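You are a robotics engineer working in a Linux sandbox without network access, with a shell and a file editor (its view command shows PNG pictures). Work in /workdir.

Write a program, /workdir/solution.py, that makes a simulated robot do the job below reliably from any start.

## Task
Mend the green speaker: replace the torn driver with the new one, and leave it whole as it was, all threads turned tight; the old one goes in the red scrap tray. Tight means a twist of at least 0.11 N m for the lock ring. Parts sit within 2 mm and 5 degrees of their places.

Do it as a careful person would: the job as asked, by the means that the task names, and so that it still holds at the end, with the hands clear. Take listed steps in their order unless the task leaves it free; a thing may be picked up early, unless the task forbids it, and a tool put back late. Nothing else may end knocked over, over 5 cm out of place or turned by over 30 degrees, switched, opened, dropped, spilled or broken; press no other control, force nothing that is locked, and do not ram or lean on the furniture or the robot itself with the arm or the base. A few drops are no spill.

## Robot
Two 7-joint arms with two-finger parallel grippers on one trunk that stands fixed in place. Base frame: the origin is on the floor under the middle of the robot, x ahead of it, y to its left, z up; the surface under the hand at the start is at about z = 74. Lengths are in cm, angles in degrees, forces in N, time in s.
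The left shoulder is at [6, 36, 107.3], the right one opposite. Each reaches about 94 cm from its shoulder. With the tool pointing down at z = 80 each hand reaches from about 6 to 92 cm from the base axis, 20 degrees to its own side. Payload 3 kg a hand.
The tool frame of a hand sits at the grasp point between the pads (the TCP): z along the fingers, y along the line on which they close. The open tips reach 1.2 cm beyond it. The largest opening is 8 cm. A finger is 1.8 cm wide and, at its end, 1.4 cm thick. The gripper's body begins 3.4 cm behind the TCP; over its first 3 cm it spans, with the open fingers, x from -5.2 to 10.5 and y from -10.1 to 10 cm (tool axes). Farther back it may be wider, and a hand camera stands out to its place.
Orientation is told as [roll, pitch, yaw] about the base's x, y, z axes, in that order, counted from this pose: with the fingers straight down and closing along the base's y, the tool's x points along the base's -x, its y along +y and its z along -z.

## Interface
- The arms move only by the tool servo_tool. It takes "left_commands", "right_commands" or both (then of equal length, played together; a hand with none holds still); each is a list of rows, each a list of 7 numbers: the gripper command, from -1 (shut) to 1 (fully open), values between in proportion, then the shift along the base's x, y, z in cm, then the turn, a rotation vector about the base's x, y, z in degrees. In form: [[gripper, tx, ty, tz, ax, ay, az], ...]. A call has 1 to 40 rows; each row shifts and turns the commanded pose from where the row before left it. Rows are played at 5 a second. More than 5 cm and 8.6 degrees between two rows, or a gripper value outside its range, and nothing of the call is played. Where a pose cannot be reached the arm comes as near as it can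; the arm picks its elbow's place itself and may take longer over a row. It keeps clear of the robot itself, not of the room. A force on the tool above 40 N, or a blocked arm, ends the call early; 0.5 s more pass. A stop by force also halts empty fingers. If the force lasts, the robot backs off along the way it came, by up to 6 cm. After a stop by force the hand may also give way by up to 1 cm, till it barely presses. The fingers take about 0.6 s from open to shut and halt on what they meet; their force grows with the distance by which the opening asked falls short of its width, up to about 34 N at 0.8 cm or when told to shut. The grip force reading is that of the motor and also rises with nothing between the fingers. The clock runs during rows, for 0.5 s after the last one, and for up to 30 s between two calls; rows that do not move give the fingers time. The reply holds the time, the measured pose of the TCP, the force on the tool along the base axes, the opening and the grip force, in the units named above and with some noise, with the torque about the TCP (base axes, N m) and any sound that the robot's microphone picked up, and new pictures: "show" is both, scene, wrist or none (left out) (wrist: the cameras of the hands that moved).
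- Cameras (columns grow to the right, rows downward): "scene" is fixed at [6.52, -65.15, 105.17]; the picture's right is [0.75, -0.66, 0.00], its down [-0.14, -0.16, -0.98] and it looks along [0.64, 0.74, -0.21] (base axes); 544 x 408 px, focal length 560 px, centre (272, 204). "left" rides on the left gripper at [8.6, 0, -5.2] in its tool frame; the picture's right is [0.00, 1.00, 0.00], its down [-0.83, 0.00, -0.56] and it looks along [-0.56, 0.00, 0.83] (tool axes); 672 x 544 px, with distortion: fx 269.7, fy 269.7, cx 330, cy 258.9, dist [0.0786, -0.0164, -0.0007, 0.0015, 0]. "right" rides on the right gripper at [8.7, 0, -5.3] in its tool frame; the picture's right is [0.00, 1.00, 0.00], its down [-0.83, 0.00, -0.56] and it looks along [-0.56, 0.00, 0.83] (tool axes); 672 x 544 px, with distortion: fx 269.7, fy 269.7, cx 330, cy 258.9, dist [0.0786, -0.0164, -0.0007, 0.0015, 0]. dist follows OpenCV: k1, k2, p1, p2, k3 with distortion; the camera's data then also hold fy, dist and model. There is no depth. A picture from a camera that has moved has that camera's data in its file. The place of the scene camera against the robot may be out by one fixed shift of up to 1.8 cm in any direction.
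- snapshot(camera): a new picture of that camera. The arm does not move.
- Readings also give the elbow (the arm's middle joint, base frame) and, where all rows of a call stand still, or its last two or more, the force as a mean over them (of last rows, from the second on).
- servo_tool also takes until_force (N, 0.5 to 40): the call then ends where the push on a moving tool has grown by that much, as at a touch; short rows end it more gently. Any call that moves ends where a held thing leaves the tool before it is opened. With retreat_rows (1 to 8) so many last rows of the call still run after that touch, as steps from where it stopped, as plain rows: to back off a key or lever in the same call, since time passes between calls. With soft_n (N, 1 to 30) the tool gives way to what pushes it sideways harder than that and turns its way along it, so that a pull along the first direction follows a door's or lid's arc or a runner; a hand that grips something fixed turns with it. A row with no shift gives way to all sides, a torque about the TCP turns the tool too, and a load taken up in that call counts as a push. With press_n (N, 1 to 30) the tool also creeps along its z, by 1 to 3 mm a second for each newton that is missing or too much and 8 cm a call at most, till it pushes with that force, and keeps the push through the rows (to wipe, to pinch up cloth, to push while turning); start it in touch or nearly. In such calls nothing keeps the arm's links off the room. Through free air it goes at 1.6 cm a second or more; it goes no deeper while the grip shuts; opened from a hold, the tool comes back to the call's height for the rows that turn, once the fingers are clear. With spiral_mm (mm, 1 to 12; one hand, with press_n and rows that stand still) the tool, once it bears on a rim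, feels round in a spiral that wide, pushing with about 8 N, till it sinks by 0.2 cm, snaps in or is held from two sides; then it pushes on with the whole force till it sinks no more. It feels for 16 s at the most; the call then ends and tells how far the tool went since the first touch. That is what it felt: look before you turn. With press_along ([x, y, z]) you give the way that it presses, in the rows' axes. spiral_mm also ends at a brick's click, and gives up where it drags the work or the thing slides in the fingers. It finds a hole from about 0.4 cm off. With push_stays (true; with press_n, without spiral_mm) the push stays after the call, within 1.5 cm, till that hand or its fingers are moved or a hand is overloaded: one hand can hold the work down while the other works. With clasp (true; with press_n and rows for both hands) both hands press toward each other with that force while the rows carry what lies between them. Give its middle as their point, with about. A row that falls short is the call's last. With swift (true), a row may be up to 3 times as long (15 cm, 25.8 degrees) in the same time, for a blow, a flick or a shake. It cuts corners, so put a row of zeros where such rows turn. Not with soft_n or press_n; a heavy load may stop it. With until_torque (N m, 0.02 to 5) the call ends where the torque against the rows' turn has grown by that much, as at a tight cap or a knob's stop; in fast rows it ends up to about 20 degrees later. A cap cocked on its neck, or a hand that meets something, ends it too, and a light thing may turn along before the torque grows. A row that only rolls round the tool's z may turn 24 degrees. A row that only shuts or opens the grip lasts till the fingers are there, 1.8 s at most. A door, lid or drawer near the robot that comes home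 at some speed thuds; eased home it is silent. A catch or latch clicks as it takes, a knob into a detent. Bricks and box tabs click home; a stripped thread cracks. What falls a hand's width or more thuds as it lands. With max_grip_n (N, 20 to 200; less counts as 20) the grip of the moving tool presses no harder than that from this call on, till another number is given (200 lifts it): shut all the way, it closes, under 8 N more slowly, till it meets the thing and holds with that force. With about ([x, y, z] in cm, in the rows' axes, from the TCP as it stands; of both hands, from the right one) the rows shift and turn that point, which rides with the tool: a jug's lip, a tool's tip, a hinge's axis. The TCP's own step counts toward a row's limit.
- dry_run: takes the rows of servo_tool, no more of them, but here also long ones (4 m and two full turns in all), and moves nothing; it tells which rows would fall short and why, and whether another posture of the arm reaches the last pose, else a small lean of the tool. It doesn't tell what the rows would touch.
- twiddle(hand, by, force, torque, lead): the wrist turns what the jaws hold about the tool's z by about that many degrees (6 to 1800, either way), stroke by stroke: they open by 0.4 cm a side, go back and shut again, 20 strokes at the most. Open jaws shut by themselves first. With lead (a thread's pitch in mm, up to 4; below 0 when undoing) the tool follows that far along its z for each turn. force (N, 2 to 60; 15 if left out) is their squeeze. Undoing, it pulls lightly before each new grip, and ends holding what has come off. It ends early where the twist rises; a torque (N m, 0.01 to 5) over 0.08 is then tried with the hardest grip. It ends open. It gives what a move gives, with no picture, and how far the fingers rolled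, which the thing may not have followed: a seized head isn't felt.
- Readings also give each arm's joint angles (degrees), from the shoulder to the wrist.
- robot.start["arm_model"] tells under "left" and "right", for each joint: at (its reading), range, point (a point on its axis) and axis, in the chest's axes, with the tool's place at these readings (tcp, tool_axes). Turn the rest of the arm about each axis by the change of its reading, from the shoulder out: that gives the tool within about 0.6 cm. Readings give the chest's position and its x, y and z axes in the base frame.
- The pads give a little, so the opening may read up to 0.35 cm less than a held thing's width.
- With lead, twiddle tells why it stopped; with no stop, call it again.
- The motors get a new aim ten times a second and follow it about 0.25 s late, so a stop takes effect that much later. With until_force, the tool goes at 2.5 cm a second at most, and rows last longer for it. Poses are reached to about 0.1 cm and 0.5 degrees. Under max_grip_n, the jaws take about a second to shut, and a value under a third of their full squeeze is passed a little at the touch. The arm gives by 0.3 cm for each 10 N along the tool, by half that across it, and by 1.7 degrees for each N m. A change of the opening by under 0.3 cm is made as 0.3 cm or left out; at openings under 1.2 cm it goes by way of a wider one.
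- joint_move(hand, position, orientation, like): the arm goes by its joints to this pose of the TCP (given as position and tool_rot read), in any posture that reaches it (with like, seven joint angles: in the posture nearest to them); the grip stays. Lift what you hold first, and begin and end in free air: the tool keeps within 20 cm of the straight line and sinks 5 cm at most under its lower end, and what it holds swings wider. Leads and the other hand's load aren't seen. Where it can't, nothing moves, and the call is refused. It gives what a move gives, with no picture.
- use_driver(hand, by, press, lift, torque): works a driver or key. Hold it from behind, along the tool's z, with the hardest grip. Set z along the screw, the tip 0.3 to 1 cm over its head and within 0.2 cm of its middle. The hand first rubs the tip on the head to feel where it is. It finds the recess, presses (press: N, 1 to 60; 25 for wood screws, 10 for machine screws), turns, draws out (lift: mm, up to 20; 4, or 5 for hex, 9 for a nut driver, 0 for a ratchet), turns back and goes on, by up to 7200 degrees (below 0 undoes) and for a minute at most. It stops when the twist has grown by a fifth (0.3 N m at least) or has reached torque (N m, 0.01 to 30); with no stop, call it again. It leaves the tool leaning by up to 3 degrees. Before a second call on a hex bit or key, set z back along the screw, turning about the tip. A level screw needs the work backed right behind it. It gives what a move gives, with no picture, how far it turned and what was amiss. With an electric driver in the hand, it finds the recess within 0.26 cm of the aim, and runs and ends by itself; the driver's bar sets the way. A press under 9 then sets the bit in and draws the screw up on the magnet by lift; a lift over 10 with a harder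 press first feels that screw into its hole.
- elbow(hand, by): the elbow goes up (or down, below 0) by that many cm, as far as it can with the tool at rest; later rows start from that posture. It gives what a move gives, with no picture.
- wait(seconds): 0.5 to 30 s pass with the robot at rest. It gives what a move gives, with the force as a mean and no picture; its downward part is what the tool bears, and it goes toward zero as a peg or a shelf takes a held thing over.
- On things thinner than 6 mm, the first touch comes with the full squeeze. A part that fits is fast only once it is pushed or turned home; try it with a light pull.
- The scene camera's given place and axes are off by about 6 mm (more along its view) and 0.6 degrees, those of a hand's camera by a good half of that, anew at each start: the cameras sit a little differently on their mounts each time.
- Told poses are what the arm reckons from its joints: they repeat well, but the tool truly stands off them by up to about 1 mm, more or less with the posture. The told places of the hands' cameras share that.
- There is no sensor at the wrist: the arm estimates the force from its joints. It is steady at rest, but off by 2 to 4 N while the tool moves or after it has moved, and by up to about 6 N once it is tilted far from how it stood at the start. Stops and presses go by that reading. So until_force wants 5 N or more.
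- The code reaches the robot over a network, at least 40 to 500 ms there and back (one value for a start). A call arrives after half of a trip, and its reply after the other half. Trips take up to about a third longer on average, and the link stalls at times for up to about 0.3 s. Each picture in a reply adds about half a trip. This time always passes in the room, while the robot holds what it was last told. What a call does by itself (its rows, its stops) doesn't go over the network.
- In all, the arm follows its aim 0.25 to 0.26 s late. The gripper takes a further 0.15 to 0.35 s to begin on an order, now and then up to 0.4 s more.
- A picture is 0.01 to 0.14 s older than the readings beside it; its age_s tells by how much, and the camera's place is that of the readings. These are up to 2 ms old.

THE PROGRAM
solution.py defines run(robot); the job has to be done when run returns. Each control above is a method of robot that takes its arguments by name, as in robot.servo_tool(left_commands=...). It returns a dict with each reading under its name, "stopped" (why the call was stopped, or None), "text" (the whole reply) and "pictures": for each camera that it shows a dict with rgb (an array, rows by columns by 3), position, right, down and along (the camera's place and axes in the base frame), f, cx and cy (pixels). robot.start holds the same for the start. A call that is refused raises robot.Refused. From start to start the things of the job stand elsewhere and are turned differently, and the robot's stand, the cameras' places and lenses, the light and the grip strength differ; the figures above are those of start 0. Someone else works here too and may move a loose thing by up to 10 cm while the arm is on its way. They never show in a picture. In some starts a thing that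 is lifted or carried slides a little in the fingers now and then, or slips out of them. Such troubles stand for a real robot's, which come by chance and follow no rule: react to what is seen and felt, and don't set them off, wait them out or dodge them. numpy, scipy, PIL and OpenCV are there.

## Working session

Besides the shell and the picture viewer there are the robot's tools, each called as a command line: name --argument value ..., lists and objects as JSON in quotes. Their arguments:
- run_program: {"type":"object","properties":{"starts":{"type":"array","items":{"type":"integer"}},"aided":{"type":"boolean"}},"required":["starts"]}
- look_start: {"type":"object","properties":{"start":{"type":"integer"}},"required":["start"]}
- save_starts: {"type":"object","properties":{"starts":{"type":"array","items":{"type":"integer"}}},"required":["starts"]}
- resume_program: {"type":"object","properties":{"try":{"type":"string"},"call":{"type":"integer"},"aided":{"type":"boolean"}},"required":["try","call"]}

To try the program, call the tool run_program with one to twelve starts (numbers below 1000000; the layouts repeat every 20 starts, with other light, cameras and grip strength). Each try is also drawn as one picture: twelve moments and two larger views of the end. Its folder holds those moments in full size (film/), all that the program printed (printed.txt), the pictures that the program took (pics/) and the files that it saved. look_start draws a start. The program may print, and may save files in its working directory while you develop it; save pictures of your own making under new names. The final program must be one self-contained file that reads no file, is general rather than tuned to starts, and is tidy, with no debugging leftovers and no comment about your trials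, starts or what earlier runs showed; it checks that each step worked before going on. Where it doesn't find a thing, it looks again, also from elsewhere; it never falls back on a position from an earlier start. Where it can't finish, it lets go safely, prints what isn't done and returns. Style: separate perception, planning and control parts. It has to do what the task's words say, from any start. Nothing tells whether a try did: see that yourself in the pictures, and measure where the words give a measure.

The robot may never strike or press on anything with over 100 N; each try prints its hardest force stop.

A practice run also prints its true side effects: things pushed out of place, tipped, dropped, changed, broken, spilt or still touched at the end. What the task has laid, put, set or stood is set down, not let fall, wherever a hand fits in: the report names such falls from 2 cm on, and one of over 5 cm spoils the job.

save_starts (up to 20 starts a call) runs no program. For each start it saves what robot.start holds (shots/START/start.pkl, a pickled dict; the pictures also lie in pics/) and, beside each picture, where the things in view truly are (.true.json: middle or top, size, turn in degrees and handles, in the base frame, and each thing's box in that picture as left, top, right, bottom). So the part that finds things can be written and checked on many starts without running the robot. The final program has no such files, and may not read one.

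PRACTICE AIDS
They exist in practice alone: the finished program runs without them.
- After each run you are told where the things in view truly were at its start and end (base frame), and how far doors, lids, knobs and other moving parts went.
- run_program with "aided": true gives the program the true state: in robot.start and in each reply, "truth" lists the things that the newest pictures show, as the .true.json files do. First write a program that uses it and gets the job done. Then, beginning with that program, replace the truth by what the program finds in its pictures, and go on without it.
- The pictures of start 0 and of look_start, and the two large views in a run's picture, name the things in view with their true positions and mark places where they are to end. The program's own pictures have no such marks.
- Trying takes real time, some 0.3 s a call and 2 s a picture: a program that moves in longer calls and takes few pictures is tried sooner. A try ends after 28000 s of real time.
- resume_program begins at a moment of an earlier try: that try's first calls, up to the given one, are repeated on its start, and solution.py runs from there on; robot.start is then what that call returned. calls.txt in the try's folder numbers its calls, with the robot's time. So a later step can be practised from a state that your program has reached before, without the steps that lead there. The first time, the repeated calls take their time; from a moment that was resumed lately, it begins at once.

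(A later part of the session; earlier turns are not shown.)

```bash
cd /workdir && wc -l src/*.py dev/*.py && cat src/1_head.py && cat mk.sh && cat dev/drop.py
```

```text
   248 src/1_head.py
   242 src/2_perception.py
   246 src/3_planning.py
   685 src/4_control.py
   148 dev/a1.py
    91 dev/base.py
    28 dev/col.py
    95 dev/core0.py
    10 dev/crop.py
    25 dev/drop.py
    27 dev/e1.py
    14 dev/e10.py
    18 dev/e11.py
    12 dev/e12.py
     7 dev/e13.py
    11 dev/e2.py
    17 dev/e3.py
    17 dev/e4.py
    24 dev/e5.py
    13 dev/e6.py
    19 dev/e7.py
     8 dev/e8.py
    30 dev/e9.py
     5 dev/ed.py
    37 dev/g1.py
    41 dev/g2.py
    55 dev/g3.py
    18 dev/g4.py
    35 dev/g5.py
    11 dev/gstat.py
    51 dev/h.py
    13 dev/lay.py
    12 dev/leaf.py
    60 dev/lib.py
    20 dev/mont.py
    16 dev/sm.py
    34 dev/t1.py
    42 dev/t2.py
    18 dev/t3.py
    18 dev/t4.py
    11 dev/t5.py
    11 dev/t6.py
    16 dev/t7.py
    16 dev/t8.py
    10 dev/t9.py
     7 dev/v.py
    59 dev/wrap.py
     2 dev/x1.py
  2653 total
"""Replace the torn driver of the green speaker.

Grille, lock ring and gasket come off and are parked on the mat, the torn driver goes into the scrap tray,
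and the speaker is rebuilt round the new one. Lengths are in cm, angles in degrees, forces in N.
"""
from collections import Counter
from contextlib import suppress
from dataclasses import dataclass, replace
from functools import cached_property

import cv2
import numpy as np
from scipy.optimize import least_squares
from scipy.spatial.transform import Rotation

# ======================================================================================================
# Geometry
# ======================================================================================================

UP = np.array([0.0, 0.0, 1.0])
NOMINAL_TABLE = 74.0

# The hand's frame is the TCP's, turned so that z is up and the camera towards -x when the fingers point down.
TIP = 1.2
CAMERA = np.array([-8.7, 0.0, 5.3])
FINGER_HALF_WIDTH = 0.9
FINGER_LEVELS = (-TIP, 1.0, 3.4)
FINGER_INSIDE = (0.0, 0.0, 1.2)
FINGER_OUTSIDE = (1.4, 1.7, 4.4)


def unit(vector):
    return vector / np.maximum(np.linalg.norm(vector, axis=-1, keepdims=True), 1e-9)


def wrap(angle, period=360.0):
    return (angle + period / 2) % period - period / 2


def bearing(vector):
    return np.degrees(np.arctan2(vector[1], vector[0]))


def apart(one, other):
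    """Horizontal distance between two places."""
    return np.linalg.norm(np.subtract(one, other)[..., :2], axis=-1)


def turned(yaw, pitch=0.0, roll=0.0):
    return Rotation.from_euler("xyz", [roll, pitch, yaw], degrees=True)


def lattice(*axes):
    return np.stack(np.meshgrid(*axes, indexing="ij"), -1).reshape(-1, len(axes)).astype(float)


@dataclass(frozen=True)
class Pose:
    place: np.ndarray
    turn: Rotation

    def __mul__(self, other):
        return Pose(self.apply(other.place), self.turn * other.turn)

    def inv(self):
        return Pose(-self.turn.inv().apply(self.place), self.turn.inv())

    def apply(self, points):
        return np.asarray(points, float) @ self.turn.as_matrix().T + self.place

    def shifted(self, shift):
        return Pose(self.place + shift, self.turn)

    @cached_property
    def axis(self):
        return self.turn.apply(UP)

    @cached_property
    def tilt(self):
        return np.degrees(np.arccos(np.clip(self.axis[2], -1, 1)))

    @property
    def yaw(self):
        return bearing(self.turn.apply([1.0, 0.0, 0.0]))


# ======================================================================================================
# Models of the things
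# ======================================================================================================

GREEN, ORANGE, PALE, DARK, RED, SHINY = range(6)   # shiny metal is pale where it mirrors the ceiling
OUT, IN, TOP, BOTTOM, ANY = (1, 0), (-1, 0), (0, 1), (0, -1), (0, 0)


def circle(count=48):
    """An outline: its core points and the outward direction at each."""
    angle = np.arange(count) * 2 * np.pi / count
    return np.zeros((count, 3)), np.c_[np.cos(angle), np.sin(angle), np.zeros(count)]


def rectangle(half_x, half_y, count=12):
    """An outline of four straight sides that stop short of the corners."""
    along = np.linspace(-0.8, 0.8, count)[:, None]
    x, y = np.eye(3)[:2]
    sides = [(s * x, half_x, y * half_y) for s in (1, -1)] + [(s * y, half_y, x * half_x) for s in (1, -1)]
    return (np.vstack([out * half + along * span for out, half, span in sides]),
            np.vstack([np.tile(out, (count, 1)) for out, _, _ in sides]))


def loop(outline, offset, z):
    core, out = outline
    return core + offset * out + z * UP


def border(outline, offset, z, face, inward, colour, hidden_face=None):
    """Edge elements (point, tangent, face normal, normal that must look away, colour) round a coloured face."""
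    out = outline[1]
    normal, towards, away = (a * out + b * UP for a, b in (face, inward, hidden_face or np.negative(face)))
    return np.c_[loop(outline, offset, z), np.cross(normal, towards), normal, away, np.full(len(out), colour)]


def corner(outline, offset, z, one, other, colour):
    """Edge elements of a square corner, which shows as an outline where just one of its faces is in sight."""
    return np.vstack([border(outline, offset, z, a, np.negative(b), colour, b)
                      for a, b in ((one, other), (other, one))])


def spots(outline, offset, z, colour, present=True, face=TOP):
    """Points (place, colour, sign, face normal) at which a colour has to be present, or absent."""
    points = loop(outline, offset, z)
    return np.c_[points, np.full((len(points), 2), (colour, 1 if present else -1)), face[0] * outline[1] + face[1] * UP]


@dataclass(frozen=True, eq=False)
class Thing:
    """A rigid shape about its own origin, which for a part is the middle of the band it is gripped by."""
    name: str
    edges: np.ndarray
    spots: np.ndarray
    hull: np.ndarray
    symmetry: float = 0.0   # the turn after which it looks the same; 0 if it is round
    widths: tuple = ()      # between the pads, the usual one first
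    opening: float = 0.0    # of the fingers on their way to it
    grip: tuple = (0.0, 0.0, 0.0)   # the TCP's place when it is gripped
    seat: float = 0.0       # the origin's height over the table in the whole speaker

    def spots_for(self, turn):
        """The spots that face upward."""
        faces = self.spots[:, 5:]
        return self.spots[(turn.apply(faces)[:, 2] > 0.3) | ~faces.any(1)]

    @cached_property
    def has_back(self):
        return (self.spots[:, 7] < 0).any()

    @cached_property
    def foot(self):
        return -self.hull[:, 2].min()

    @cached_property
    def radius(self):
        return apart(self.hull, 0).max()


def box_hull(half_x, half_y, low, high):
    return lattice(np.linspace(-half_x, half_x, 5), np.linspace(-half_y, half_y, 5), (low, high))


def round_hull(*rims):
    return np.vstack([loop(circle(16), radius, z) for radius, z in rims])


def driver(name):
    return Thing(
        name,
        edges=np.vstack([DRIVER_FACE,
                         border(circle(), 1.89, -0.25, OUT, TOP, DARK, BOTTOM),
                         border(circle(), 1.89, -0.25, CONE, IN, DARK, OUT),
                         border(circle(24), 1.5, -0.25, CONE, BOTTOM, SHINY, TOP),
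                         border(circle(24), 1.1, -1.35, CONE, TOP, SHINY),
                         border(circle(24), 1.1, -1.95, OUT, BOTTOM, SHINY, (-CONE[0], -CONE[1])),
                         border(circle(24), 1.08, -2.13, BOTTOM, IN, PALE)]),
        spots=np.vstack([spots(circle(10), 1.6, 0.25, DARK),
                         spots(circle(4), 0.15, 0.1, ORANGE),
                         spots(circle(6), 2.4, 0.0, DARK, False),
                         spots(circle(12), 1.85, 0.0, DARK, face=OUT),
                         spots(circle(12), 2.6, 0.0, DARK, False, OUT),
                         spots(circle(16), 1.15, -0.8, PALE, face=(0.9, -0.25)),
                         spots(circle(16), 1.1, -1.65, DARK, face=(0.9, -0.25)),
                         spots(circle(8), 0.7, -2.13, PALE, face=BOTTOM),
                         spots(circle(10), 1.72, -0.25, DARK, face=BOTTOM),
                         spots(circle(6), 2.4, 0.0, DARK, False, BOTTOM)]),
        hull=round_hull((1.9, 0.25), (1.9, -0.25), (1.5, 0.47), (1.1, -2.13)),
        widths=(3.7,), opening=6.0, grip=(0.0, 0.0, 0.97), seat=4.75)


CONE = (0.9, -0.44)   # a driver's underside is in sight where the cone round its flange and magnet is
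DRIVER_FACE = np.vstack([corner(circle(), 1.89, 0.25, TOP, OUT, DARK),
                         border(circle(24), 0.39, 0.05, (0.7, 0.7), IN, ORANGE, (0.3, -1))])
TORN, NEW = driver("torn driver"), driver("new driver")
DRIVERS = (TORN, NEW)
SEATED_DRIVER = replace(NEW, edges=DRIVER_FACE)   # the flange's lower rim does not show against the black neck
GRILLE = Thing(
    "grille",
    edges=np.vstack([border(rectangle(2.38, 2.88), 0, 1.15, TOP, OUT, GREEN),
                     corner(rectangle(2.77, 3.27, 6), 0, 1.15, TOP, OUT, GREEN),
                     border(rectangle(2.77, 3.27), 0, -1.15, BOTTOM, IN, GREEN, OUT)]),
    spots=np.vstack([spots(rectangle(2.6, 3.1, 3), 0, 1.15, GREEN), spots(rectangle(1.9, 2.4, 2), 0, 1.15, DARK),
                     spots(rectangle(2.6, 3.1, 2), 0, -1.15, GREEN, face=BOTTOM), spots(circle(4), 1.0, 0.0, GREEN, face=BOTTOM),
                     spots(rectangle(3.6, 4.1, 2), 0, 0.0, GREEN, False, BOTTOM),
                     *(spots(rectangle(2.8, 3.3, 3), 0, z, GREEN, z < 1.15, OUT) for z in (-0.8, 0.8, 1.8))]),
    hull=box_hull(2.8, 3.3, -1.15, 1.15), symmetry=180, widths=(6.58, 5.58), opening=8.0, grip=(0.0, 0.0, 0.47), seat=4.95)
RING = Thing(
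    "lock ring",
    edges=np.vstack([border(circle(), 2.3, 0.8, TOP, IN, SHINY), border(circle(), 1.56, 0.8, TOP, OUT, SHINY),
                     border(circle(), 2.3, -0.8, BOTTOM, IN, SHINY),
                     border(circle(), 2.3, 0.8, OUT, BOTTOM, SHINY), border(circle(), 2.3, -0.8, OUT, TOP, SHINY),
                     border(circle(), 1.56, 0.8, IN, BOTTOM, SHINY, BOTTOM), border(circle(), 1.95, -0.8, IN, TOP, SHINY, TOP)]),
    spots=np.vstack([spots(circle(10), 1.93, 0.8, PALE), spots(circle(6), 1.1, 0.8, PALE, False),
                     spots(circle(6), 2.75, 0.8, PALE, False),
                     spots(circle(10), 2.12, -0.8, PALE, face=BOTTOM), spots(circle(6), 0.6, 0.8, PALE, False, BOTTOM),
                     spots(circle(6), 2.75, -0.8, PALE, False, BOTTOM),
                     *(spots(circle(16), 2.3, z, PALE, abs(z) < 0.8, OUT) for z in (-1.05, -0.5, 0.5, 1.05))]),
    hull=round_hull((2.3, 0.8), (2.3, -0.8)), widths=(4.5,), opening=6.4, grip=(0.0, 0.0, 1.0), seat=4.9)
GASKET = Thing(
    "gasket",
    edges=np.vstack([corner(circle(), 1.9, 0.2, TOP, OUT, ORANGE), corner(circle(), 1.51, 0.2, TOP, IN, ORANGE),
                     corner(circle(), 1.9, -0.2, BOTTOM, OUT, ORANGE)]),
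    spots=np.vstack([spots(circle(12), 1.7, 0.1, ORANGE, face=ANY), spots(circle(4), 0.9, 0.0, ORANGE, False, ANY)]),
    hull=round_hull((1.9, 0.2), (1.9, -0.2)), widths=(0.42,), opening=1.9, grip=(0.0, 1.65, 1.15), seat=5.2)
TRAY = Thing(
    "scrap tray",
    edges=np.vstack([corner(rectangle(5.0, 6.5), 0, 1.4, TOP, OUT, RED),
                     corner(rectangle(5.0, 6.5, 6), 0, -1.25, BOTTOM, OUT, RED)]),
    spots=np.vstack([spots(rectangle(4.3, 5.8, 3), 0, 1.5, RED), spots(rectangle(5.8, 7.3, 3), 0, 1.5, RED, False)]),
    hull=box_hull(5.0, 6.5, -1.5, 1.5), symmetry=180)
TRAY_WALL = 0.4
LIES_ON = {GASKET: NEW, RING: GASKET, GRILLE: RING}

# The clamped speaker, about the point of the table under its axis: boxes (x from, to, y from, to, top) and its neck.
FIXTURE_EDGES = np.vstack([border(rectangle(4.96, 6.96), 0, 0.97, TOP, IN, PALE),
                           corner(rectangle(2.77, 3.27), 0, 3.77, TOP, OUT, GREEN)])
FIXTURE = [(-5.0, 5.0, -7.0, 7.0, 1.0), (-2.5, 2.5, -4.5, 4.5, 2.6), (-0.3, 0.3, -7.0, 0.0, 2.3),
           (-0.6, 0.6, -7.9, -7.0, 2.6), (-2.8, 2.8, -3.3, 3.3, 3.8)]
PEGS = [(x - 0.2, x + 0.2, y - 0.2, y + 0.2, 4.4) for x in (-2.25, 2.25) for y in (-2.75, 2.75)]
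NECK_RADIUS, BORE_RADIUS, NECK_TOP, BORE_FLOOR = 1.9, 1.5, 4.5, 1.5


#!/bin/bash
cd /workdir; cat src/[0-9]_*.py > solution.py; [ "$1" = final ] || cat dev/wrap.py $2 >> solution.py; python3 -c "import ast;ast.parse(open('solution.py').read())" && wc -l solution.py

# ---- dev: test the recovery by letting parts go in mid-carry
import os as _os
_RNG=np.random.default_rng(int(_os.getcwd().split('start')[-1])); _DROP=[None]; _DONE=set()
_carry=Repair.carry
def _c(self,goals,seating,clearance):
    key=(self.load.name,seating)
    if key not in _DONE and _RNG.random()<_PDROP: _DROP[0]=_RNG.random()**1.3
    _DONE.add(key)
    try: return _carry(self,goals,seating,clearance)
    finally: _DROP[0]=None
Repair.carry=_c
_move=Arm.move
def _m(self,goal,step=3.0,**o):
    d=apart(goal,self.stance)
    if _DROP[0] is None or d<3: return _move(self,goal,step,**o)
    f=_DROP[0]; _DROP[0]=None; j=_J[0]
    towards=apart(goal[:3],j.speaker.place)<apart(self.stance[:3],j.speaker.place)
    at=f*min(d,11); at=d-at if towards else at
    n=max(1,int(d/step)); row=[*((goal-self.stance)[:3]/n),0,0,0]; k=int(at/d*n); g=min(1,2*(self.gap+0.9)/8-1)
    rows=[[-1,*row]]*max(k-2,0)+[[g,*row]]*min(3,n-max(k-2,0))+[[g,*STILL]]*3
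    self.read(self.robot.servo_tool(**{self.side+'_commands':[[float(x) for x in r] for r in rows]})); self.command=g
    _log('** DROP',j.load.name,_st(self.stance)); raise Mishap('test drop')
Arm.move=_m
_PDROP=0.6
```

```bash
cd /workdir && cat src/2_perception.py
```

```text
# ======================================================================================================
# Perception
# ======================================================================================================

# How far a fit may move a pose: along x, y, z, then about them.
FREE = (2.0, 2.0, 1.0, 20.0, 20.0, 15.0)
FIXED = (0.0,) * 6
MOUNT_PLAY = (0.4, 0.4, 0.7, 0.4, 0.4, 0.4)
EDGE_STEP = 0.22


class View:
    """A hand camera's picture, with where it was taken from and where the fingers were."""

    def __init__(self, picture, mount, hand, gap):
        self.rgb = cv2.GaussianBlur(picture["rgb"].astype(np.float32), (0, 0), 0.8)
        self.size = np.array(self.rgb.shape[1::-1])
        self.focal = np.array([picture["f"], picture.get("fy", picture["f"])])
        self.centre = np.array([picture["cx"], picture["cy"]])
        self.distortion = picture.get("dist", [0.0] * 5)
        self.told_origin = np.array(picture["position"], float)
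        self.told_axes = np.array([picture["right"], picture["down"], picture["along"]], float)
        self.hand, self.gap = hand, gap
        self.remount(mount)

    def remount(self, mount):
        """Correct the camera's told pose by a shift and a turn in its own axes."""
        self.mount = mount
        self.origin = self.told_origin + mount[:3] @ self.told_axes
        self.axes = Rotation.from_rotvec(mount[3:], degrees=True).as_matrix() @ self.told_axes

    @cached_property
    def contrasts(self):
        """Per colour, a measure linear in brightness, which puts edges where they are."""
        r, g, b = cv2.split(self.rgb)
        pale = self.rgb.min(2) / 90
        return np.array([(2 * g - r - b) / 80, (r - b) / 120, pale, -self.rgb.max(2) / 55, (r - g) / 100, pale])

    @cached_property
    def colours(self):
        """Per colour, how much each pixel is of it, from 0 to 1, in light or in shadow."""
        r, g, b = cv2.split(self.rgb)
        high, low = self.rgb.max(2), self.rgb.min(2)
        warm, yellow, grey = (r - g) / (r + 20), (g - b) / (r + 20), (0.3 - (high - low) / (high + 20)) / 0.12
        return np.clip([(g - np.maximum(r, b)) / (g + 20) / 0.2,
                        np.minimum((warm - 0.1) / 0.2, (yellow - 0.07) / 0.1),
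                        np.minimum((low - 55) / 40, grey),
                        np.minimum((125 - high) / 40, grey),
                        np.minimum((warm - 0.2) / 0.3, (0.2 - yellow) / 0.1)], 0, 1)

    def project(self, points):
        local = (points - self.origin) @ self.axes.T
        depth = np.maximum(local[..., 2], 0.1)
        x, y = local[..., 0] / depth, local[..., 1] / depth
        k1, k2, p1, p2, k3 = self.distortion
        r2 = np.minimum(x * x + y * y, 3.5)
        radial = 1 + r2 * (k1 + r2 * (k2 + r2 * k3))
        u = x * (radial + 2 * p1 * y) + p2 * (r2 + 2 * x * x)
        v = y * (radial + 2 * p2 * x) + p1 * (r2 + 2 * y * y)
        return np.stack([u, v], -1) * self.focal + self.centre

    def pixels(self, points):
        """Row and column of each point's pixel, and whether it is in the picture."""
        at = self.project(points)
        whole = np.clip(at + 0.5, 0, self.size - 1).astype(int)
        return whole[..., 1], whole[..., 0], ((at > 4) & (at < self.size - 5)).all(-1)

    def in_sight(self, points):
        """Whether each point is in the picture and not behind a finger."""
        local = self.hand.inv().apply(points)
        clear = self.pixels(points)[2]
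        for x in (-FINGER_HALF_WIDTH, 0.0, FINGER_HALF_WIDTH):
            share = (x - CAMERA[0]) / np.maximum(local[:, 0] - CAMERA[0], 1e-3)
            _, y, z = (CAMERA + share[:, None] * (local - CAMERA)).T
            out = np.abs(y) - self.gap / 2
            clear &= ~((share < 1) & (z > -TIP - 0.15) & (out > np.interp(z, FINGER_LEVELS, FINGER_INSIDE) - 0.15)
                       & (out < np.interp(z, FINGER_LEVELS, FINGER_OUTSIDE) + 0.15))
        return clear

    def match_edges(self, edges, pose, reach):
        """For the edge elements in sight: their indices and normals, and the place, offset and height of the step."""
        points = pose.apply(edges[:, :3])
        tangent, face, away = (pose.turn.apply(edges[:, k:k + 3]) for k in (3, 6, 9))
        sight = unit(self.origin - points)
        facing = (face * sight).sum(1)
        coloured = np.where(edges[:, 12] == SHINY, 2 * facing * face[:, 2] - sight[:, 2] > 0.1, face[:, 2] > -0.2)
        index = np.flatnonzero((facing > 0.05) & ((away * sight).sum(1) < 0.05) & coloured & self.in_sight(points))
        at = self.project(points[index])
        along = unit(self.project(points[index] + 0.01 * tangent[index]) - at)
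        normal = along[:, ::-1] * (-1, 1)
        steps = np.arange(-reach - 2, reach + 2.1, 0.5)
        profile = self.contrast_at(edges[index, 12:].astype(int), at[:, None] + steps[:, None] * normal[:, None])
        rise, offsets = profile[:, 6:] - profile[:, :-6], steps[3:-3]
        best = (rise * (1 - 0.4 * (offsets / reach) ** 2))[:, 1:-1].argmax(1) + 1
        before, peak, after = (rise[np.arange(len(best)), best + k] for k in (-1, 0, 1))
        offset = offsets[best] + np.clip((after - before) / np.maximum(8 * peak - 4 * (before + after), 1e-4), -0.5, 0.5)
        return index, normal, at + offset[:, None] * normal, offset, peak

    def contrast_at(self, colour, at):
        at = np.clip(at, 0, self.size - 1.001)
        (u, v), (a, b) = np.moveaxis(at.astype(int), -1, 0), np.moveaxis(at % 1, -1, 0)
        c = self.contrasts
        return ((c[colour, v, u] * (1 - a) + c[colour, v, u + 1] * a) * (1 - b)
                + (c[colour, v + 1, u] * (1 - a) + c[colour, v + 1, u + 1] * a) * b)

    def colour_match(self, spot_list, points):
        """How well the picture has the spots' colours at these points (..., spot, 3), from 0 to 1."""
        row, column, inside = self.pixels(points)
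        amount = self.colours[spot_list[:, 3].astype(int), row, column]
        return (np.where(spot_list[:, 4] > 0, amount, 1 - amount) * inside).mean(-1)


def fit(edges, views, pose, play, mount_play=FIXED, reaches=(8, 4, 2.5)):
    """Move a pose, and the camera's mount if it has play, till the edges lie on the steps in the pictures."""
    play = np.r_[play, mount_play]
    free = play > 0
    mount = views[0].mount

    def moved(values):
        change = np.zeros(12)
        change[free] = values * play[free]
        if free[6:].any():
            for view in views:
                view.remount(mount + change[6:])
        return Pose(pose.place + change[:3], Rotation.from_rotvec(change[3:6], degrees=True) * pose.turn)

    def misfit(values, matches):
        points = moved(values).apply(edges[:, :3])
        gaps = np.concatenate([((view.project(points[index]) - target) * normal).sum(1)[step > EDGE_STEP]
                               for view, (index, normal, target, _, step) in zip(views, matches)])
        scale = reach / 5
        return np.r_[np.sign(gaps) * scale * np.sqrt(np.log1p((gaps / scale) ** 2)), 0.7 * values]

    values = np.zeros(free.sum())
    for reach in reaches:
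        matches = [view.match_edges(edges, moved(values), reach) for view in views]
        values = least_squares(misfit, values, args=(matches,), method="lm", xtol=1e-4, ftol=1e-4).x
    return moved(values)


def support(edges, views, pose, tolerance=1.2):
    """The share of the edge elements in sight that lie on a step."""
    hits = np.concatenate([(np.abs(offset) < tolerance) & (step > EDGE_STEP)
                           for _, _, _, offset, step in (view.match_edges(edges, pose, 3) for view in views)])
    return hits.sum() / max(len(hits), 30)


def score(thing, views, pose):
    """How sure the pictures make it that the thing has this pose, from 0 to 1."""
    marks = thing.spots_for(pose.turn)
    points = pose.apply(marks[:, :3])
    seen = [(view, view.in_sight(points)) for view in views]
    colour = [view.colour_match(marks[keep], points[keep]) for view, keep in seen if keep.sum() > 0.4 * len(keep)]
    return support(thing.edges, views, pose) * np.mean(colour) if colour else 0.0


def looks_torn(view, pose):
    """The torn driver's cone is much paler than its flange; the new one's is as dark."""
    cone, flange = (view.rgb[view.pixels(pose.apply(loop(circle(32), radius, z)))[:2]].mean(1)
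                    for radius, z in ((0.85, 0.15), (1.68, 0.25)))
    return np.percentile(cone, 60) > 1.7 * np.median(flange)


def hole_is_dark(view, pose):
    """Whether a driver hangs under a held gasket, so that nothing else shows through it."""
    probes = np.vstack([spots(circle(24), radius, 0.0, DARK) for radius in (0.8, 1.0, 1.2)])
    points = pose.apply(probes[:, :3])
    keep = view.in_sight(points) & (view.hand.inv().apply(points)[:, 0] > 0)
    return keep.sum() > 3 and view.colour_match(probes[keep], points[keep]) > 0.7


def level_play(thing):
    """The play of a thing that stands level; the tray is so wide that its height has to take up errors of scale."""
    return 2.0, 2.0, 0.3 * (thing is TRAY), 0.0, 0.0, 15.0


def upright_turns(thing):
    return [turned(yaw) for yaw in np.arange(0, thing.symmetry or 1, 7.5)]


def level_turns(thing):
    turns = upright_turns(thing)
    return turns + [turn * turned(0, 180) for turn in turns if thing.has_back]


def tilted_turns(thing):
    if thing.symmetry:
        return [turned(way, tilt) * turned(spin)
                for way, tilt, spin in lattice(range(0, 360, 15), range(15, 180, 15), range(0, 180, 45))]
    return [turned(way, tilt) * turned(-way) for tilt in range(10, 180 if thing.has_back else 91, 10)
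            for way in np.linspace(0, 360, round(30 * np.sin(np.radians(tilt))) + 1, endpoint=False)]


def search(thing, views, ground, around, radius, turns, play, step=0.3, count=6):
    """The best poses, each with its score, in which the thing could rest on the ground near a place."""
    span = np.arange(-radius, radius + 1e-6, step)
    places = lattice(span + around[0], span + around[1], [0])
    tops = places + np.outer(ground(places) + 2 * thing.foot, UP)
    hint = np.max([view.colour_match(thing.spots[:1], tops[:, None]) for view in views], 0).reshape(len(span), -1)
    near = cv2.dilate(np.uint8(hint > 0.6), np.ones((2 * int(thing.radius / step) + 1,) * 2, np.uint8))
    places = places[near.ravel() > 0]
    found = []
    for turn in turns if len(places) else ():
        marks = thing.spots_for(turn)
        hull, points = turn.apply(thing.hull), turn.apply(marks[:, :3])
        places[:, 2] = (ground(places[:, None] + hull) - hull[:, 2]).max(1)
        likeness = sum(view.colour_match(marks, places[:, None] + points) for view in views)
        for _ in range(count):
            best = likeness.argmax()
            found.append((likeness[best], Pose(places[best].copy(), turn)))
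            likeness[apart(places, places[best]) < 1.0] = 0
    picked = []
    for _, pose in sorted(found, key=lambda item: -item[0]):
        rivals = [other for other in picked if abs(other.tilt - pose.tilt) < 28]
        if len(rivals) < count and all(apart(pose.place, other.place) > 1.0 or pose.axis @ other.axis < 0.93
                                       for other in rivals):
            picked.append(pose)
    fitted = [fit(thing.edges, views, pose, play) for pose in picked]
    return sorted(((score(thing, views, pose), pose) for pose in fitted), key=lambda item: -item[0])


class BareMat:
    """How far each place near the speaker is from anything that does not have the mat's colour."""
    CELL, HALF = 0.25, 35.0

    def __init__(self, view, speaker):
        span = np.arange(-self.HALF, self.HALF, self.CELL)
        places = lattice(span, span, [0]) + speaker.place
        rgb = view.rgb[view.pixels(places)[:2]] + 5
        hue = rgb / rgb.sum(1, keepdims=True)
        seen = view.in_sight(places)
        mat_hue = np.median(hue[seen & (np.abs(apart(places, speaker.place) - 10) < 2)], 0)
        bare = seen & (np.linalg.norm(hue - mat_hue, axis=1) < 0.06)
        bare = cv2.medianBlur(np.uint8(bare).reshape(len(span), -1), 3)
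        self.room = cv2.distanceTransform(bare, cv2.DIST_L2, 5) * self.CELL
        self.corner = speaker.place[:2] - self.HALF

    def __call__(self, points):
        cell = np.clip((points[..., :2] - self.corner) / self.CELL + 0.5, 0, len(self.room) - 1).astype(int)
        return self.room[cell[..., 0], cell[..., 1]]
```

```bash
cd /workdir && cat src/3_planning.py
```

```text
# ======================================================================================================
# Planning
# ======================================================================================================

# A stance is a pose of the hand as six numbers: x, y, z, roll, pitch, yaw, with the yaw not wrapped.
WRIST_BACK, WRIST_ASIDE, ARM_SPAN = 20.7, 8.8, 70.0
YAW_RANGE = {"left": (-190.0, 100.0), "right": (-100.0, 190.0)}   # about the bearing from the shoulder
EASY_REACH, UPRIGHT_REACH = 66.0, 74.0
PITCHES = range(-35, 66, 5)
HAND_BODY = np.vstack([lattice(np.linspace(-3, 3, 5), np.linspace(-10, 10, 15), [3.4]),
                       lattice(np.linspace(-10.5, 5.2, 12), (-2.5, 0, 2.5), [3.4]),
                       lattice((-10.5, 6.5), (-4, 0, 4), (7, 12))])


def hand_pose(stance):
    return Pose(stance[:3], turned(*stance[:2:-1]))


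def finger_points(gap):
    levels = np.linspace(FINGER_LEVELS[0], FINGER_LEVELS[-1], 5)
    inside, outside = (np.interp(levels, FINGER_LEVELS, side) for side in (FINGER_INSIDE, FINGER_OUTSIDE))
    return np.array([(x, sign * (gap / 2 + out), z)
                     for z, near, far in zip(levels, inside, outside) for out in np.linspace(near, far, 4)
                     for x in (-FINGER_HALF_WIDTH, 0, FINGER_HALF_WIDTH) for sign in (1, -1)])


class Ground:
    """A height map of the table with the clamped speaker, if it is known, and the given things."""
    CELL, HALF = 0.1, 45.0

    def __init__(self, centre, speaker=None, poses=()):
        self.corner = centre[:2] - self.HALF
        self.heights = {0.0: np.full((round(2 * self.HALF / self.CELL),) * 2, centre[2], np.float32)}
        if speaker:
            for x0, x1, y0, y1, top in FIXTURE + PEGS:
                self.paint(speaker.apply(lattice((x0, x1), (y0, y1), [top])))
            self.paint(speaker.apply(loop(circle(), NECK_RADIUS, NECK_TOP)))
            self.paint(speaker.apply(loop(circle(), BORE_RADIUS, BORE_FLOOR)), hollow=True)
        for thing, pose in sorted(poses, key=lambda item: item[0] is not TRAY):
            if thing is TRAY:
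                self.paint(pose.apply(thing.hull))
                self.paint(pose.apply(lattice((-1, 1), (-1, 1), [-1]) * (thing.hull.max(0) - TRAY_WALL)), hollow=True)
            else:
                self.paint(pose.apply(thing.hull))

    def paint(self, points, hollow=False):
        """Raise the map to the points' top within their outline, or cut it down to that."""
        heights = self.heights[0.0]
        inside = np.zeros(heights.shape, np.uint8)
        cv2.fillConvexPoly(inside, cv2.convexHull(self.cells(points)[:, ::-1].astype(np.int32)), 1)
        top = points[:, 2].max()
        heights[inside > 0] = top if hollow else np.maximum(heights[inside > 0], top)

    def cells(self, points):
        return np.clip((points[..., :2] - self.corner) / self.CELL + 0.5, 0, 2 * self.HALF / self.CELL - 1).astype(int)

    def __call__(self, points, margin=0.0):
        """The greatest height within the margin of each point."""
        if margin not in self.heights:
            disc = cv2.getStructuringElement(cv2.MORPH_ELLIPSE, (2 * round(margin / self.CELL) + 1,) * 2)
            self.heights[margin] = cv2.dilate(self.heights[0.0], disc)
        cell = self.cells(points)
        return self.heights[margin][cell[..., 0], cell[..., 1]]

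    def headroom(self, points, margin):
        return (points[..., 2] - self(points, margin)).min(-1)

    def rest(self, thing, pose):
        """The pose raised or lowered till the thing rests on the ground."""
        return pose.shifted(-self.headroom(pose.apply(thing.hull), 0.0) * UP)

    def crowding(self, hand, gap):
        """A cost for how near the hand comes to things; infinite if it would touch them."""
        fingers, body = hand.apply(finger_points(gap)), hand.apply(HAND_BODY)
        if self.headroom(fingers, 0.1) < -0.15 or self.headroom(body, 0.5) < 0.3:
            return np.inf
        return (sum(self.headroom(fingers, margin) < -0.15 for margin in (0.3, 0.6))
                + 2 * (self.headroom(body, 1.2) < 0.7))


@dataclass(frozen=True)
class Reach:
    """Where an arm can put its hand."""
    side: str
    shoulder: np.ndarray
    setbacks: list   # stances that the hand did not get to, or in which it missed its part

    def doubt(self, stance):
        """A cost for being like a stance that has failed."""
        return 5 * sum(apart(stance, other) < 2.5 and np.abs(stance - other)[3:].max() < 20 for other in self.setbacks)

    def spans(self, hand):
        outward = (hand.place - self.shoulder) * (1, 1, 0)
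        outward = unit(outward - hand.axis * (outward @ hand.axis))
        return np.linalg.norm(hand.place + WRIST_BACK * hand.axis - WRIST_ASIDE * outward - self.shoulder) < ARM_SPAN

    def yaw_limits(self, place):
        return np.add(YAW_RANGE[self.side], bearing(place - self.shoulder))

    def stance(self, place, pitch, yaw):
        """The stance with this yaw, give or take a full turn, or None if the arm cannot take it."""
        low, high = self.yaw_limits(place)
        stance = np.r_[place, 0.0, pitch, low + (yaw - low) % 360]
        return stance if stance[5] <= high and self.spans(hand_pose(stance)) else None

    def drawn_in(self, place, distance):
        """The place, moved level towards the shoulder till it is no farther than the distance from it."""
        outward = (place - self.shoulder) * (1, 1, 0)
        return place - unit(outward) * max(0.0, np.linalg.norm(outward) - distance)

    def viewpoint(self, target, yaw, height):
        """An upright stance from which the camera sees the target: over it, or higher and short of it if it is far."""
        place = self.drawn_in(target, ARM_SPAN + WRIST_ASIDE - 2)
        short = apart(place, target)
        if short > 2:
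            ahead = bearing(target - self.shoulder)
            yaw = ahead + np.clip(wrap(yaw - ahead), -60, 60)
        return np.r_[place + (height + short) * UP, 0.0, 0.0, np.clip(yaw, *self.yaw_limits(place))]


def awkwardness(pitch, yaw, square):
    """The cost of a stance: an upright hand that is square to the speaker costs nothing."""
    return np.abs(pitch) / 2 + np.abs(wrap(yaw - square)) / 45


def grasps(part, pose, reach, ground, square):
    """The stances, each with its cost, in which the arm can take the part."""
    upright, level = pose.tilt < 6, abs(pose.tilt - 90) > 84
    depth = part.grip[2] if upright else min(part.grip[2], 0.7)
    fingers = np.vstack([finger_points(part.widths[0]), finger_points(part.opening)])
    if part.symmetry:
        sides = pose.turn.apply([(0, 1, 0), (0, -1, 0), (1, 0, 0), (-1, 0, 0)])
        yaws = [bearing(side) - 90 for side in sides if abs(side[2]) < 0.5]
    else:
        yaws = (square if level else bearing(pose.axis)) + np.arange(0, 360, 15)
    for yaw in yaws:
        axis, closing = turned(-yaw).apply(pose.axis), turned(yaw).apply([0.0, 1.0, 0.0])
        slope, skew = (0, 0) if level else np.degrees(np.arctan2([axis[0], abs(axis[1])], [axis[2], np.hypot(*axis[::2])]))
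        if part is GASKET:
            slope = skew = 0
        elif skew > 30:
            continue
        wall = part.grip[1] * unit(closing - pose.axis * axis[1])
        for pitch in range(0, 31, 5) if upright else PITCHES:
            hand = Pose(pose.place + wall + depth * turned(yaw, pitch).apply(UP), turned(yaw, pitch))
            short = -min(ground.headroom(hand.apply(fingers), 0.1), ground.headroom(hand.apply(HAND_BODY), 0.5) - 0.35)
            rise = 0 if upright else np.clip(short, 0, 0.35)
            stance = reach.stance(hand.place + rise * UP, pitch, yaw)
            if stance is not None:
                cost = awkwardness(pitch, yaw, square) / (1 if upright else 5) + abs(pitch - slope) / 20 + skew + 10 * rise
                yield cost + reach.doubt(stance) + ground.crowding(hand_pose(stance), part.opening), stance


def shoves(part, pose, reach, ground, speaker):
    """Strokes (cost, first stance, last stance) in which the shut fingers push a hemmed-in part out onto the mat."""
    hull = pose.apply(part.hull)
    hand = np.vstack([finger_points(0.0), HAND_BODY - 0.5 * UP])
    for way in speaker.yaw + np.arange(0, 360, 30):
        ahead, aside = turned(way).apply(np.eye(3)[:2])
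        slid = hull + np.linspace(0, 5, 11)[:, None, None] * ahead
        if (ground(slid) > np.maximum(hull[:, 2], ground(hull)) + 0.3).any():
            continue
        astray = abs(apart(pose.place + 5 * ahead, speaker.place) - 11)
        for yaw, offset in lattice(way + np.arange(0, 360, 90), np.linspace(-2.1, 2.1, 13)):
            path = pose.place + offset * aside + np.outer(np.linspace(-part.radius - 2, 2, 13), ahead)
            path += (0.15 - ground.headroom(path[:, None] + turned(yaw).apply(hand), 0.2).min()) * UP
            bite = hull[np.abs((hull - path[0]) @ aside) < 0.8, 2].max(initial=0) - (path[0, 2] - TIP)
            first, last = (reach.stance(place, 0, yaw) for place in path[[0, -1]])
            if bite > 0.25 and first is not None and last is not None and abs(first[5] - last[5]) < 1:
                cost = astray + awkwardness(0, yaw, speaker.yaw) / 3 + abs(offset) - 2 * min(bite, 1.5)
                yield cost + reach.doubt(first), first, last


def placing(part, hold, goals, reach, ground, square, seating, limit=np.inf):
    """The cost and stance that best put the held part at a goal, as near to upright as may be; None if over the limit."""
    upright = -np.degrees(np.arctan2(hold.axis[0], hold.axis[2]))
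    pitches, yaws = [upright] if seating else [upright, *PITCHES], square + np.arange(0, 360, 15)
    if seating and part.symmetry:
        yaws = [goals[0].yaw - (turned(0, upright) * hold.turn).as_euler("xyz", degrees=True)[2]]
    options = lattice(range(len(goals)), [pitch for pitch in pitches if PITCHES[0] <= pitch <= PITCHES[-1]], yaws)
    askew = np.abs(wrap(options[:, 1] - upright)) * (0.2 if part is TORN else 4)
    costs = options[:, 0] / 4 + awkwardness(*options.T[1:], square) + askew
    best = None
    for cost, (rank, pitch, yaw) in zip(np.sort(costs), options[costs.argsort()]):
        if cost >= limit:
            break
        goal, turn = goals[int(rank)], turned(yaw, pitch)
        pose = Pose(goal.place, turn * hold.turn)
        pose = pose if seating else ground.rest(part, pose)
        stance = reach.stance(pose.place - turn.apply(hold.place), pitch, yaw)
        if stance is not None and pose.apply(part.hull)[:, 2].min() < goal.place[2] - part.foot + 0.8:
            hand = hand_pose(stance).shifted(0.4 * UP if seating or part is GASKET else 0)
            cost += reach.doubt(stance) + ground.crowding(hand, release_gap(part))
            if cost < limit:
                limit, best = cost, (cost, stance)
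    return best


def release_gap(part):
    return min(part.widths[0] + 1.4, part.opening)


def parking_places(part, speaker, bare, ground, reach, count=4):
    """Poses on the bare mat, best first: near the speaker but not behind it, with room and within easy reach."""
    span = np.arange(-26.0, 26.1)
    places = lattice(span, span, [part.foot]) + speaker.place
    fingers = finger_points(part.opening)
    outline = speaker.turn.apply(np.vstack([part.hull, fingers[fingers[:, 2] < 1] + part.grip]))
    room = bare(places[:, None] + outline).min(1)
    headroom = ground.headroom(places[:, None] + speaker.turn.apply(HAND_BODY + part.grip), 1.2)
    cost = apart(places, speaker.place) - 2.5 * np.minimum(room, 3.0) + 10 * (headroom < 0.7)
    cost += 0.5 * np.maximum(apart(places, reach.shoulder) - EASY_REACH + 4, 0)
    cost += np.maximum(places[:, 0] - speaker.place[0], 0)
    cost[(room < 0.7) | (apart(places, reach.shoulder) > ARM_SPAN + 6)] = np.inf
    chosen = []
    while len(chosen) < count and np.isfinite(cost.min()):
        chosen.append(Pose(places[cost.argmin()], speaker.turn))
        cost[apart(places, chosen[-1].place) < 4] = np.inf
    return chosen


def tray_places(tray):
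    """Poses for a driver on the tray's floor, the middle first."""
    floor = TRAY_WALL - TRAY.foot + TORN.foot
    return [tray * Pose(np.array([x, y, floor]), turned(0))
            for x, y in ((0, 0), (0, -2), (0, 2), (-1.5, -2), (-1.5, 2), (1.5, -2), (1.5, 2))]


def route(start, goal, reach, hub, ground, points):
    """Stances from over the start to over the goal, high enough for the hand's points.

    The hand swings round only while it is upright, and far round only over the hub.
    """
    stops = [start, goal]
    swing, level = abs(goal[5] - start[5]), max(start[2], goal[2])
    if swing > 20 or abs(goal[4] - start[4]) > 6:
        first, last = (np.r_[reach.drawn_in(end[:3], UPRIGHT_REACH)[:2], level, 0, 0, end[5]] if abs(end[4]) > 6 else end
                       for end in stops)
        over_hub = [np.r_[hub[:2], level, 0, 0, end[5]] for end in stops if swing > 100]
        stops = [start, first, *over_hub, last, goal]
    way = np.vstack([np.linspace(a, b, 2 + int(np.abs((b - a) * (2, 2, 0, 0.3, 0.3, 0.3)).max()))
                     for a, b in zip(stops, stops[1:])])
    safe = max(stance[2] - ground.headroom(hand_pose(stance).apply(points), 1.2) for stance in way) + 0.9
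    return [np.r_[stop[:2], max(stop[2], safe), stop[3:]] for stop in stops]
```

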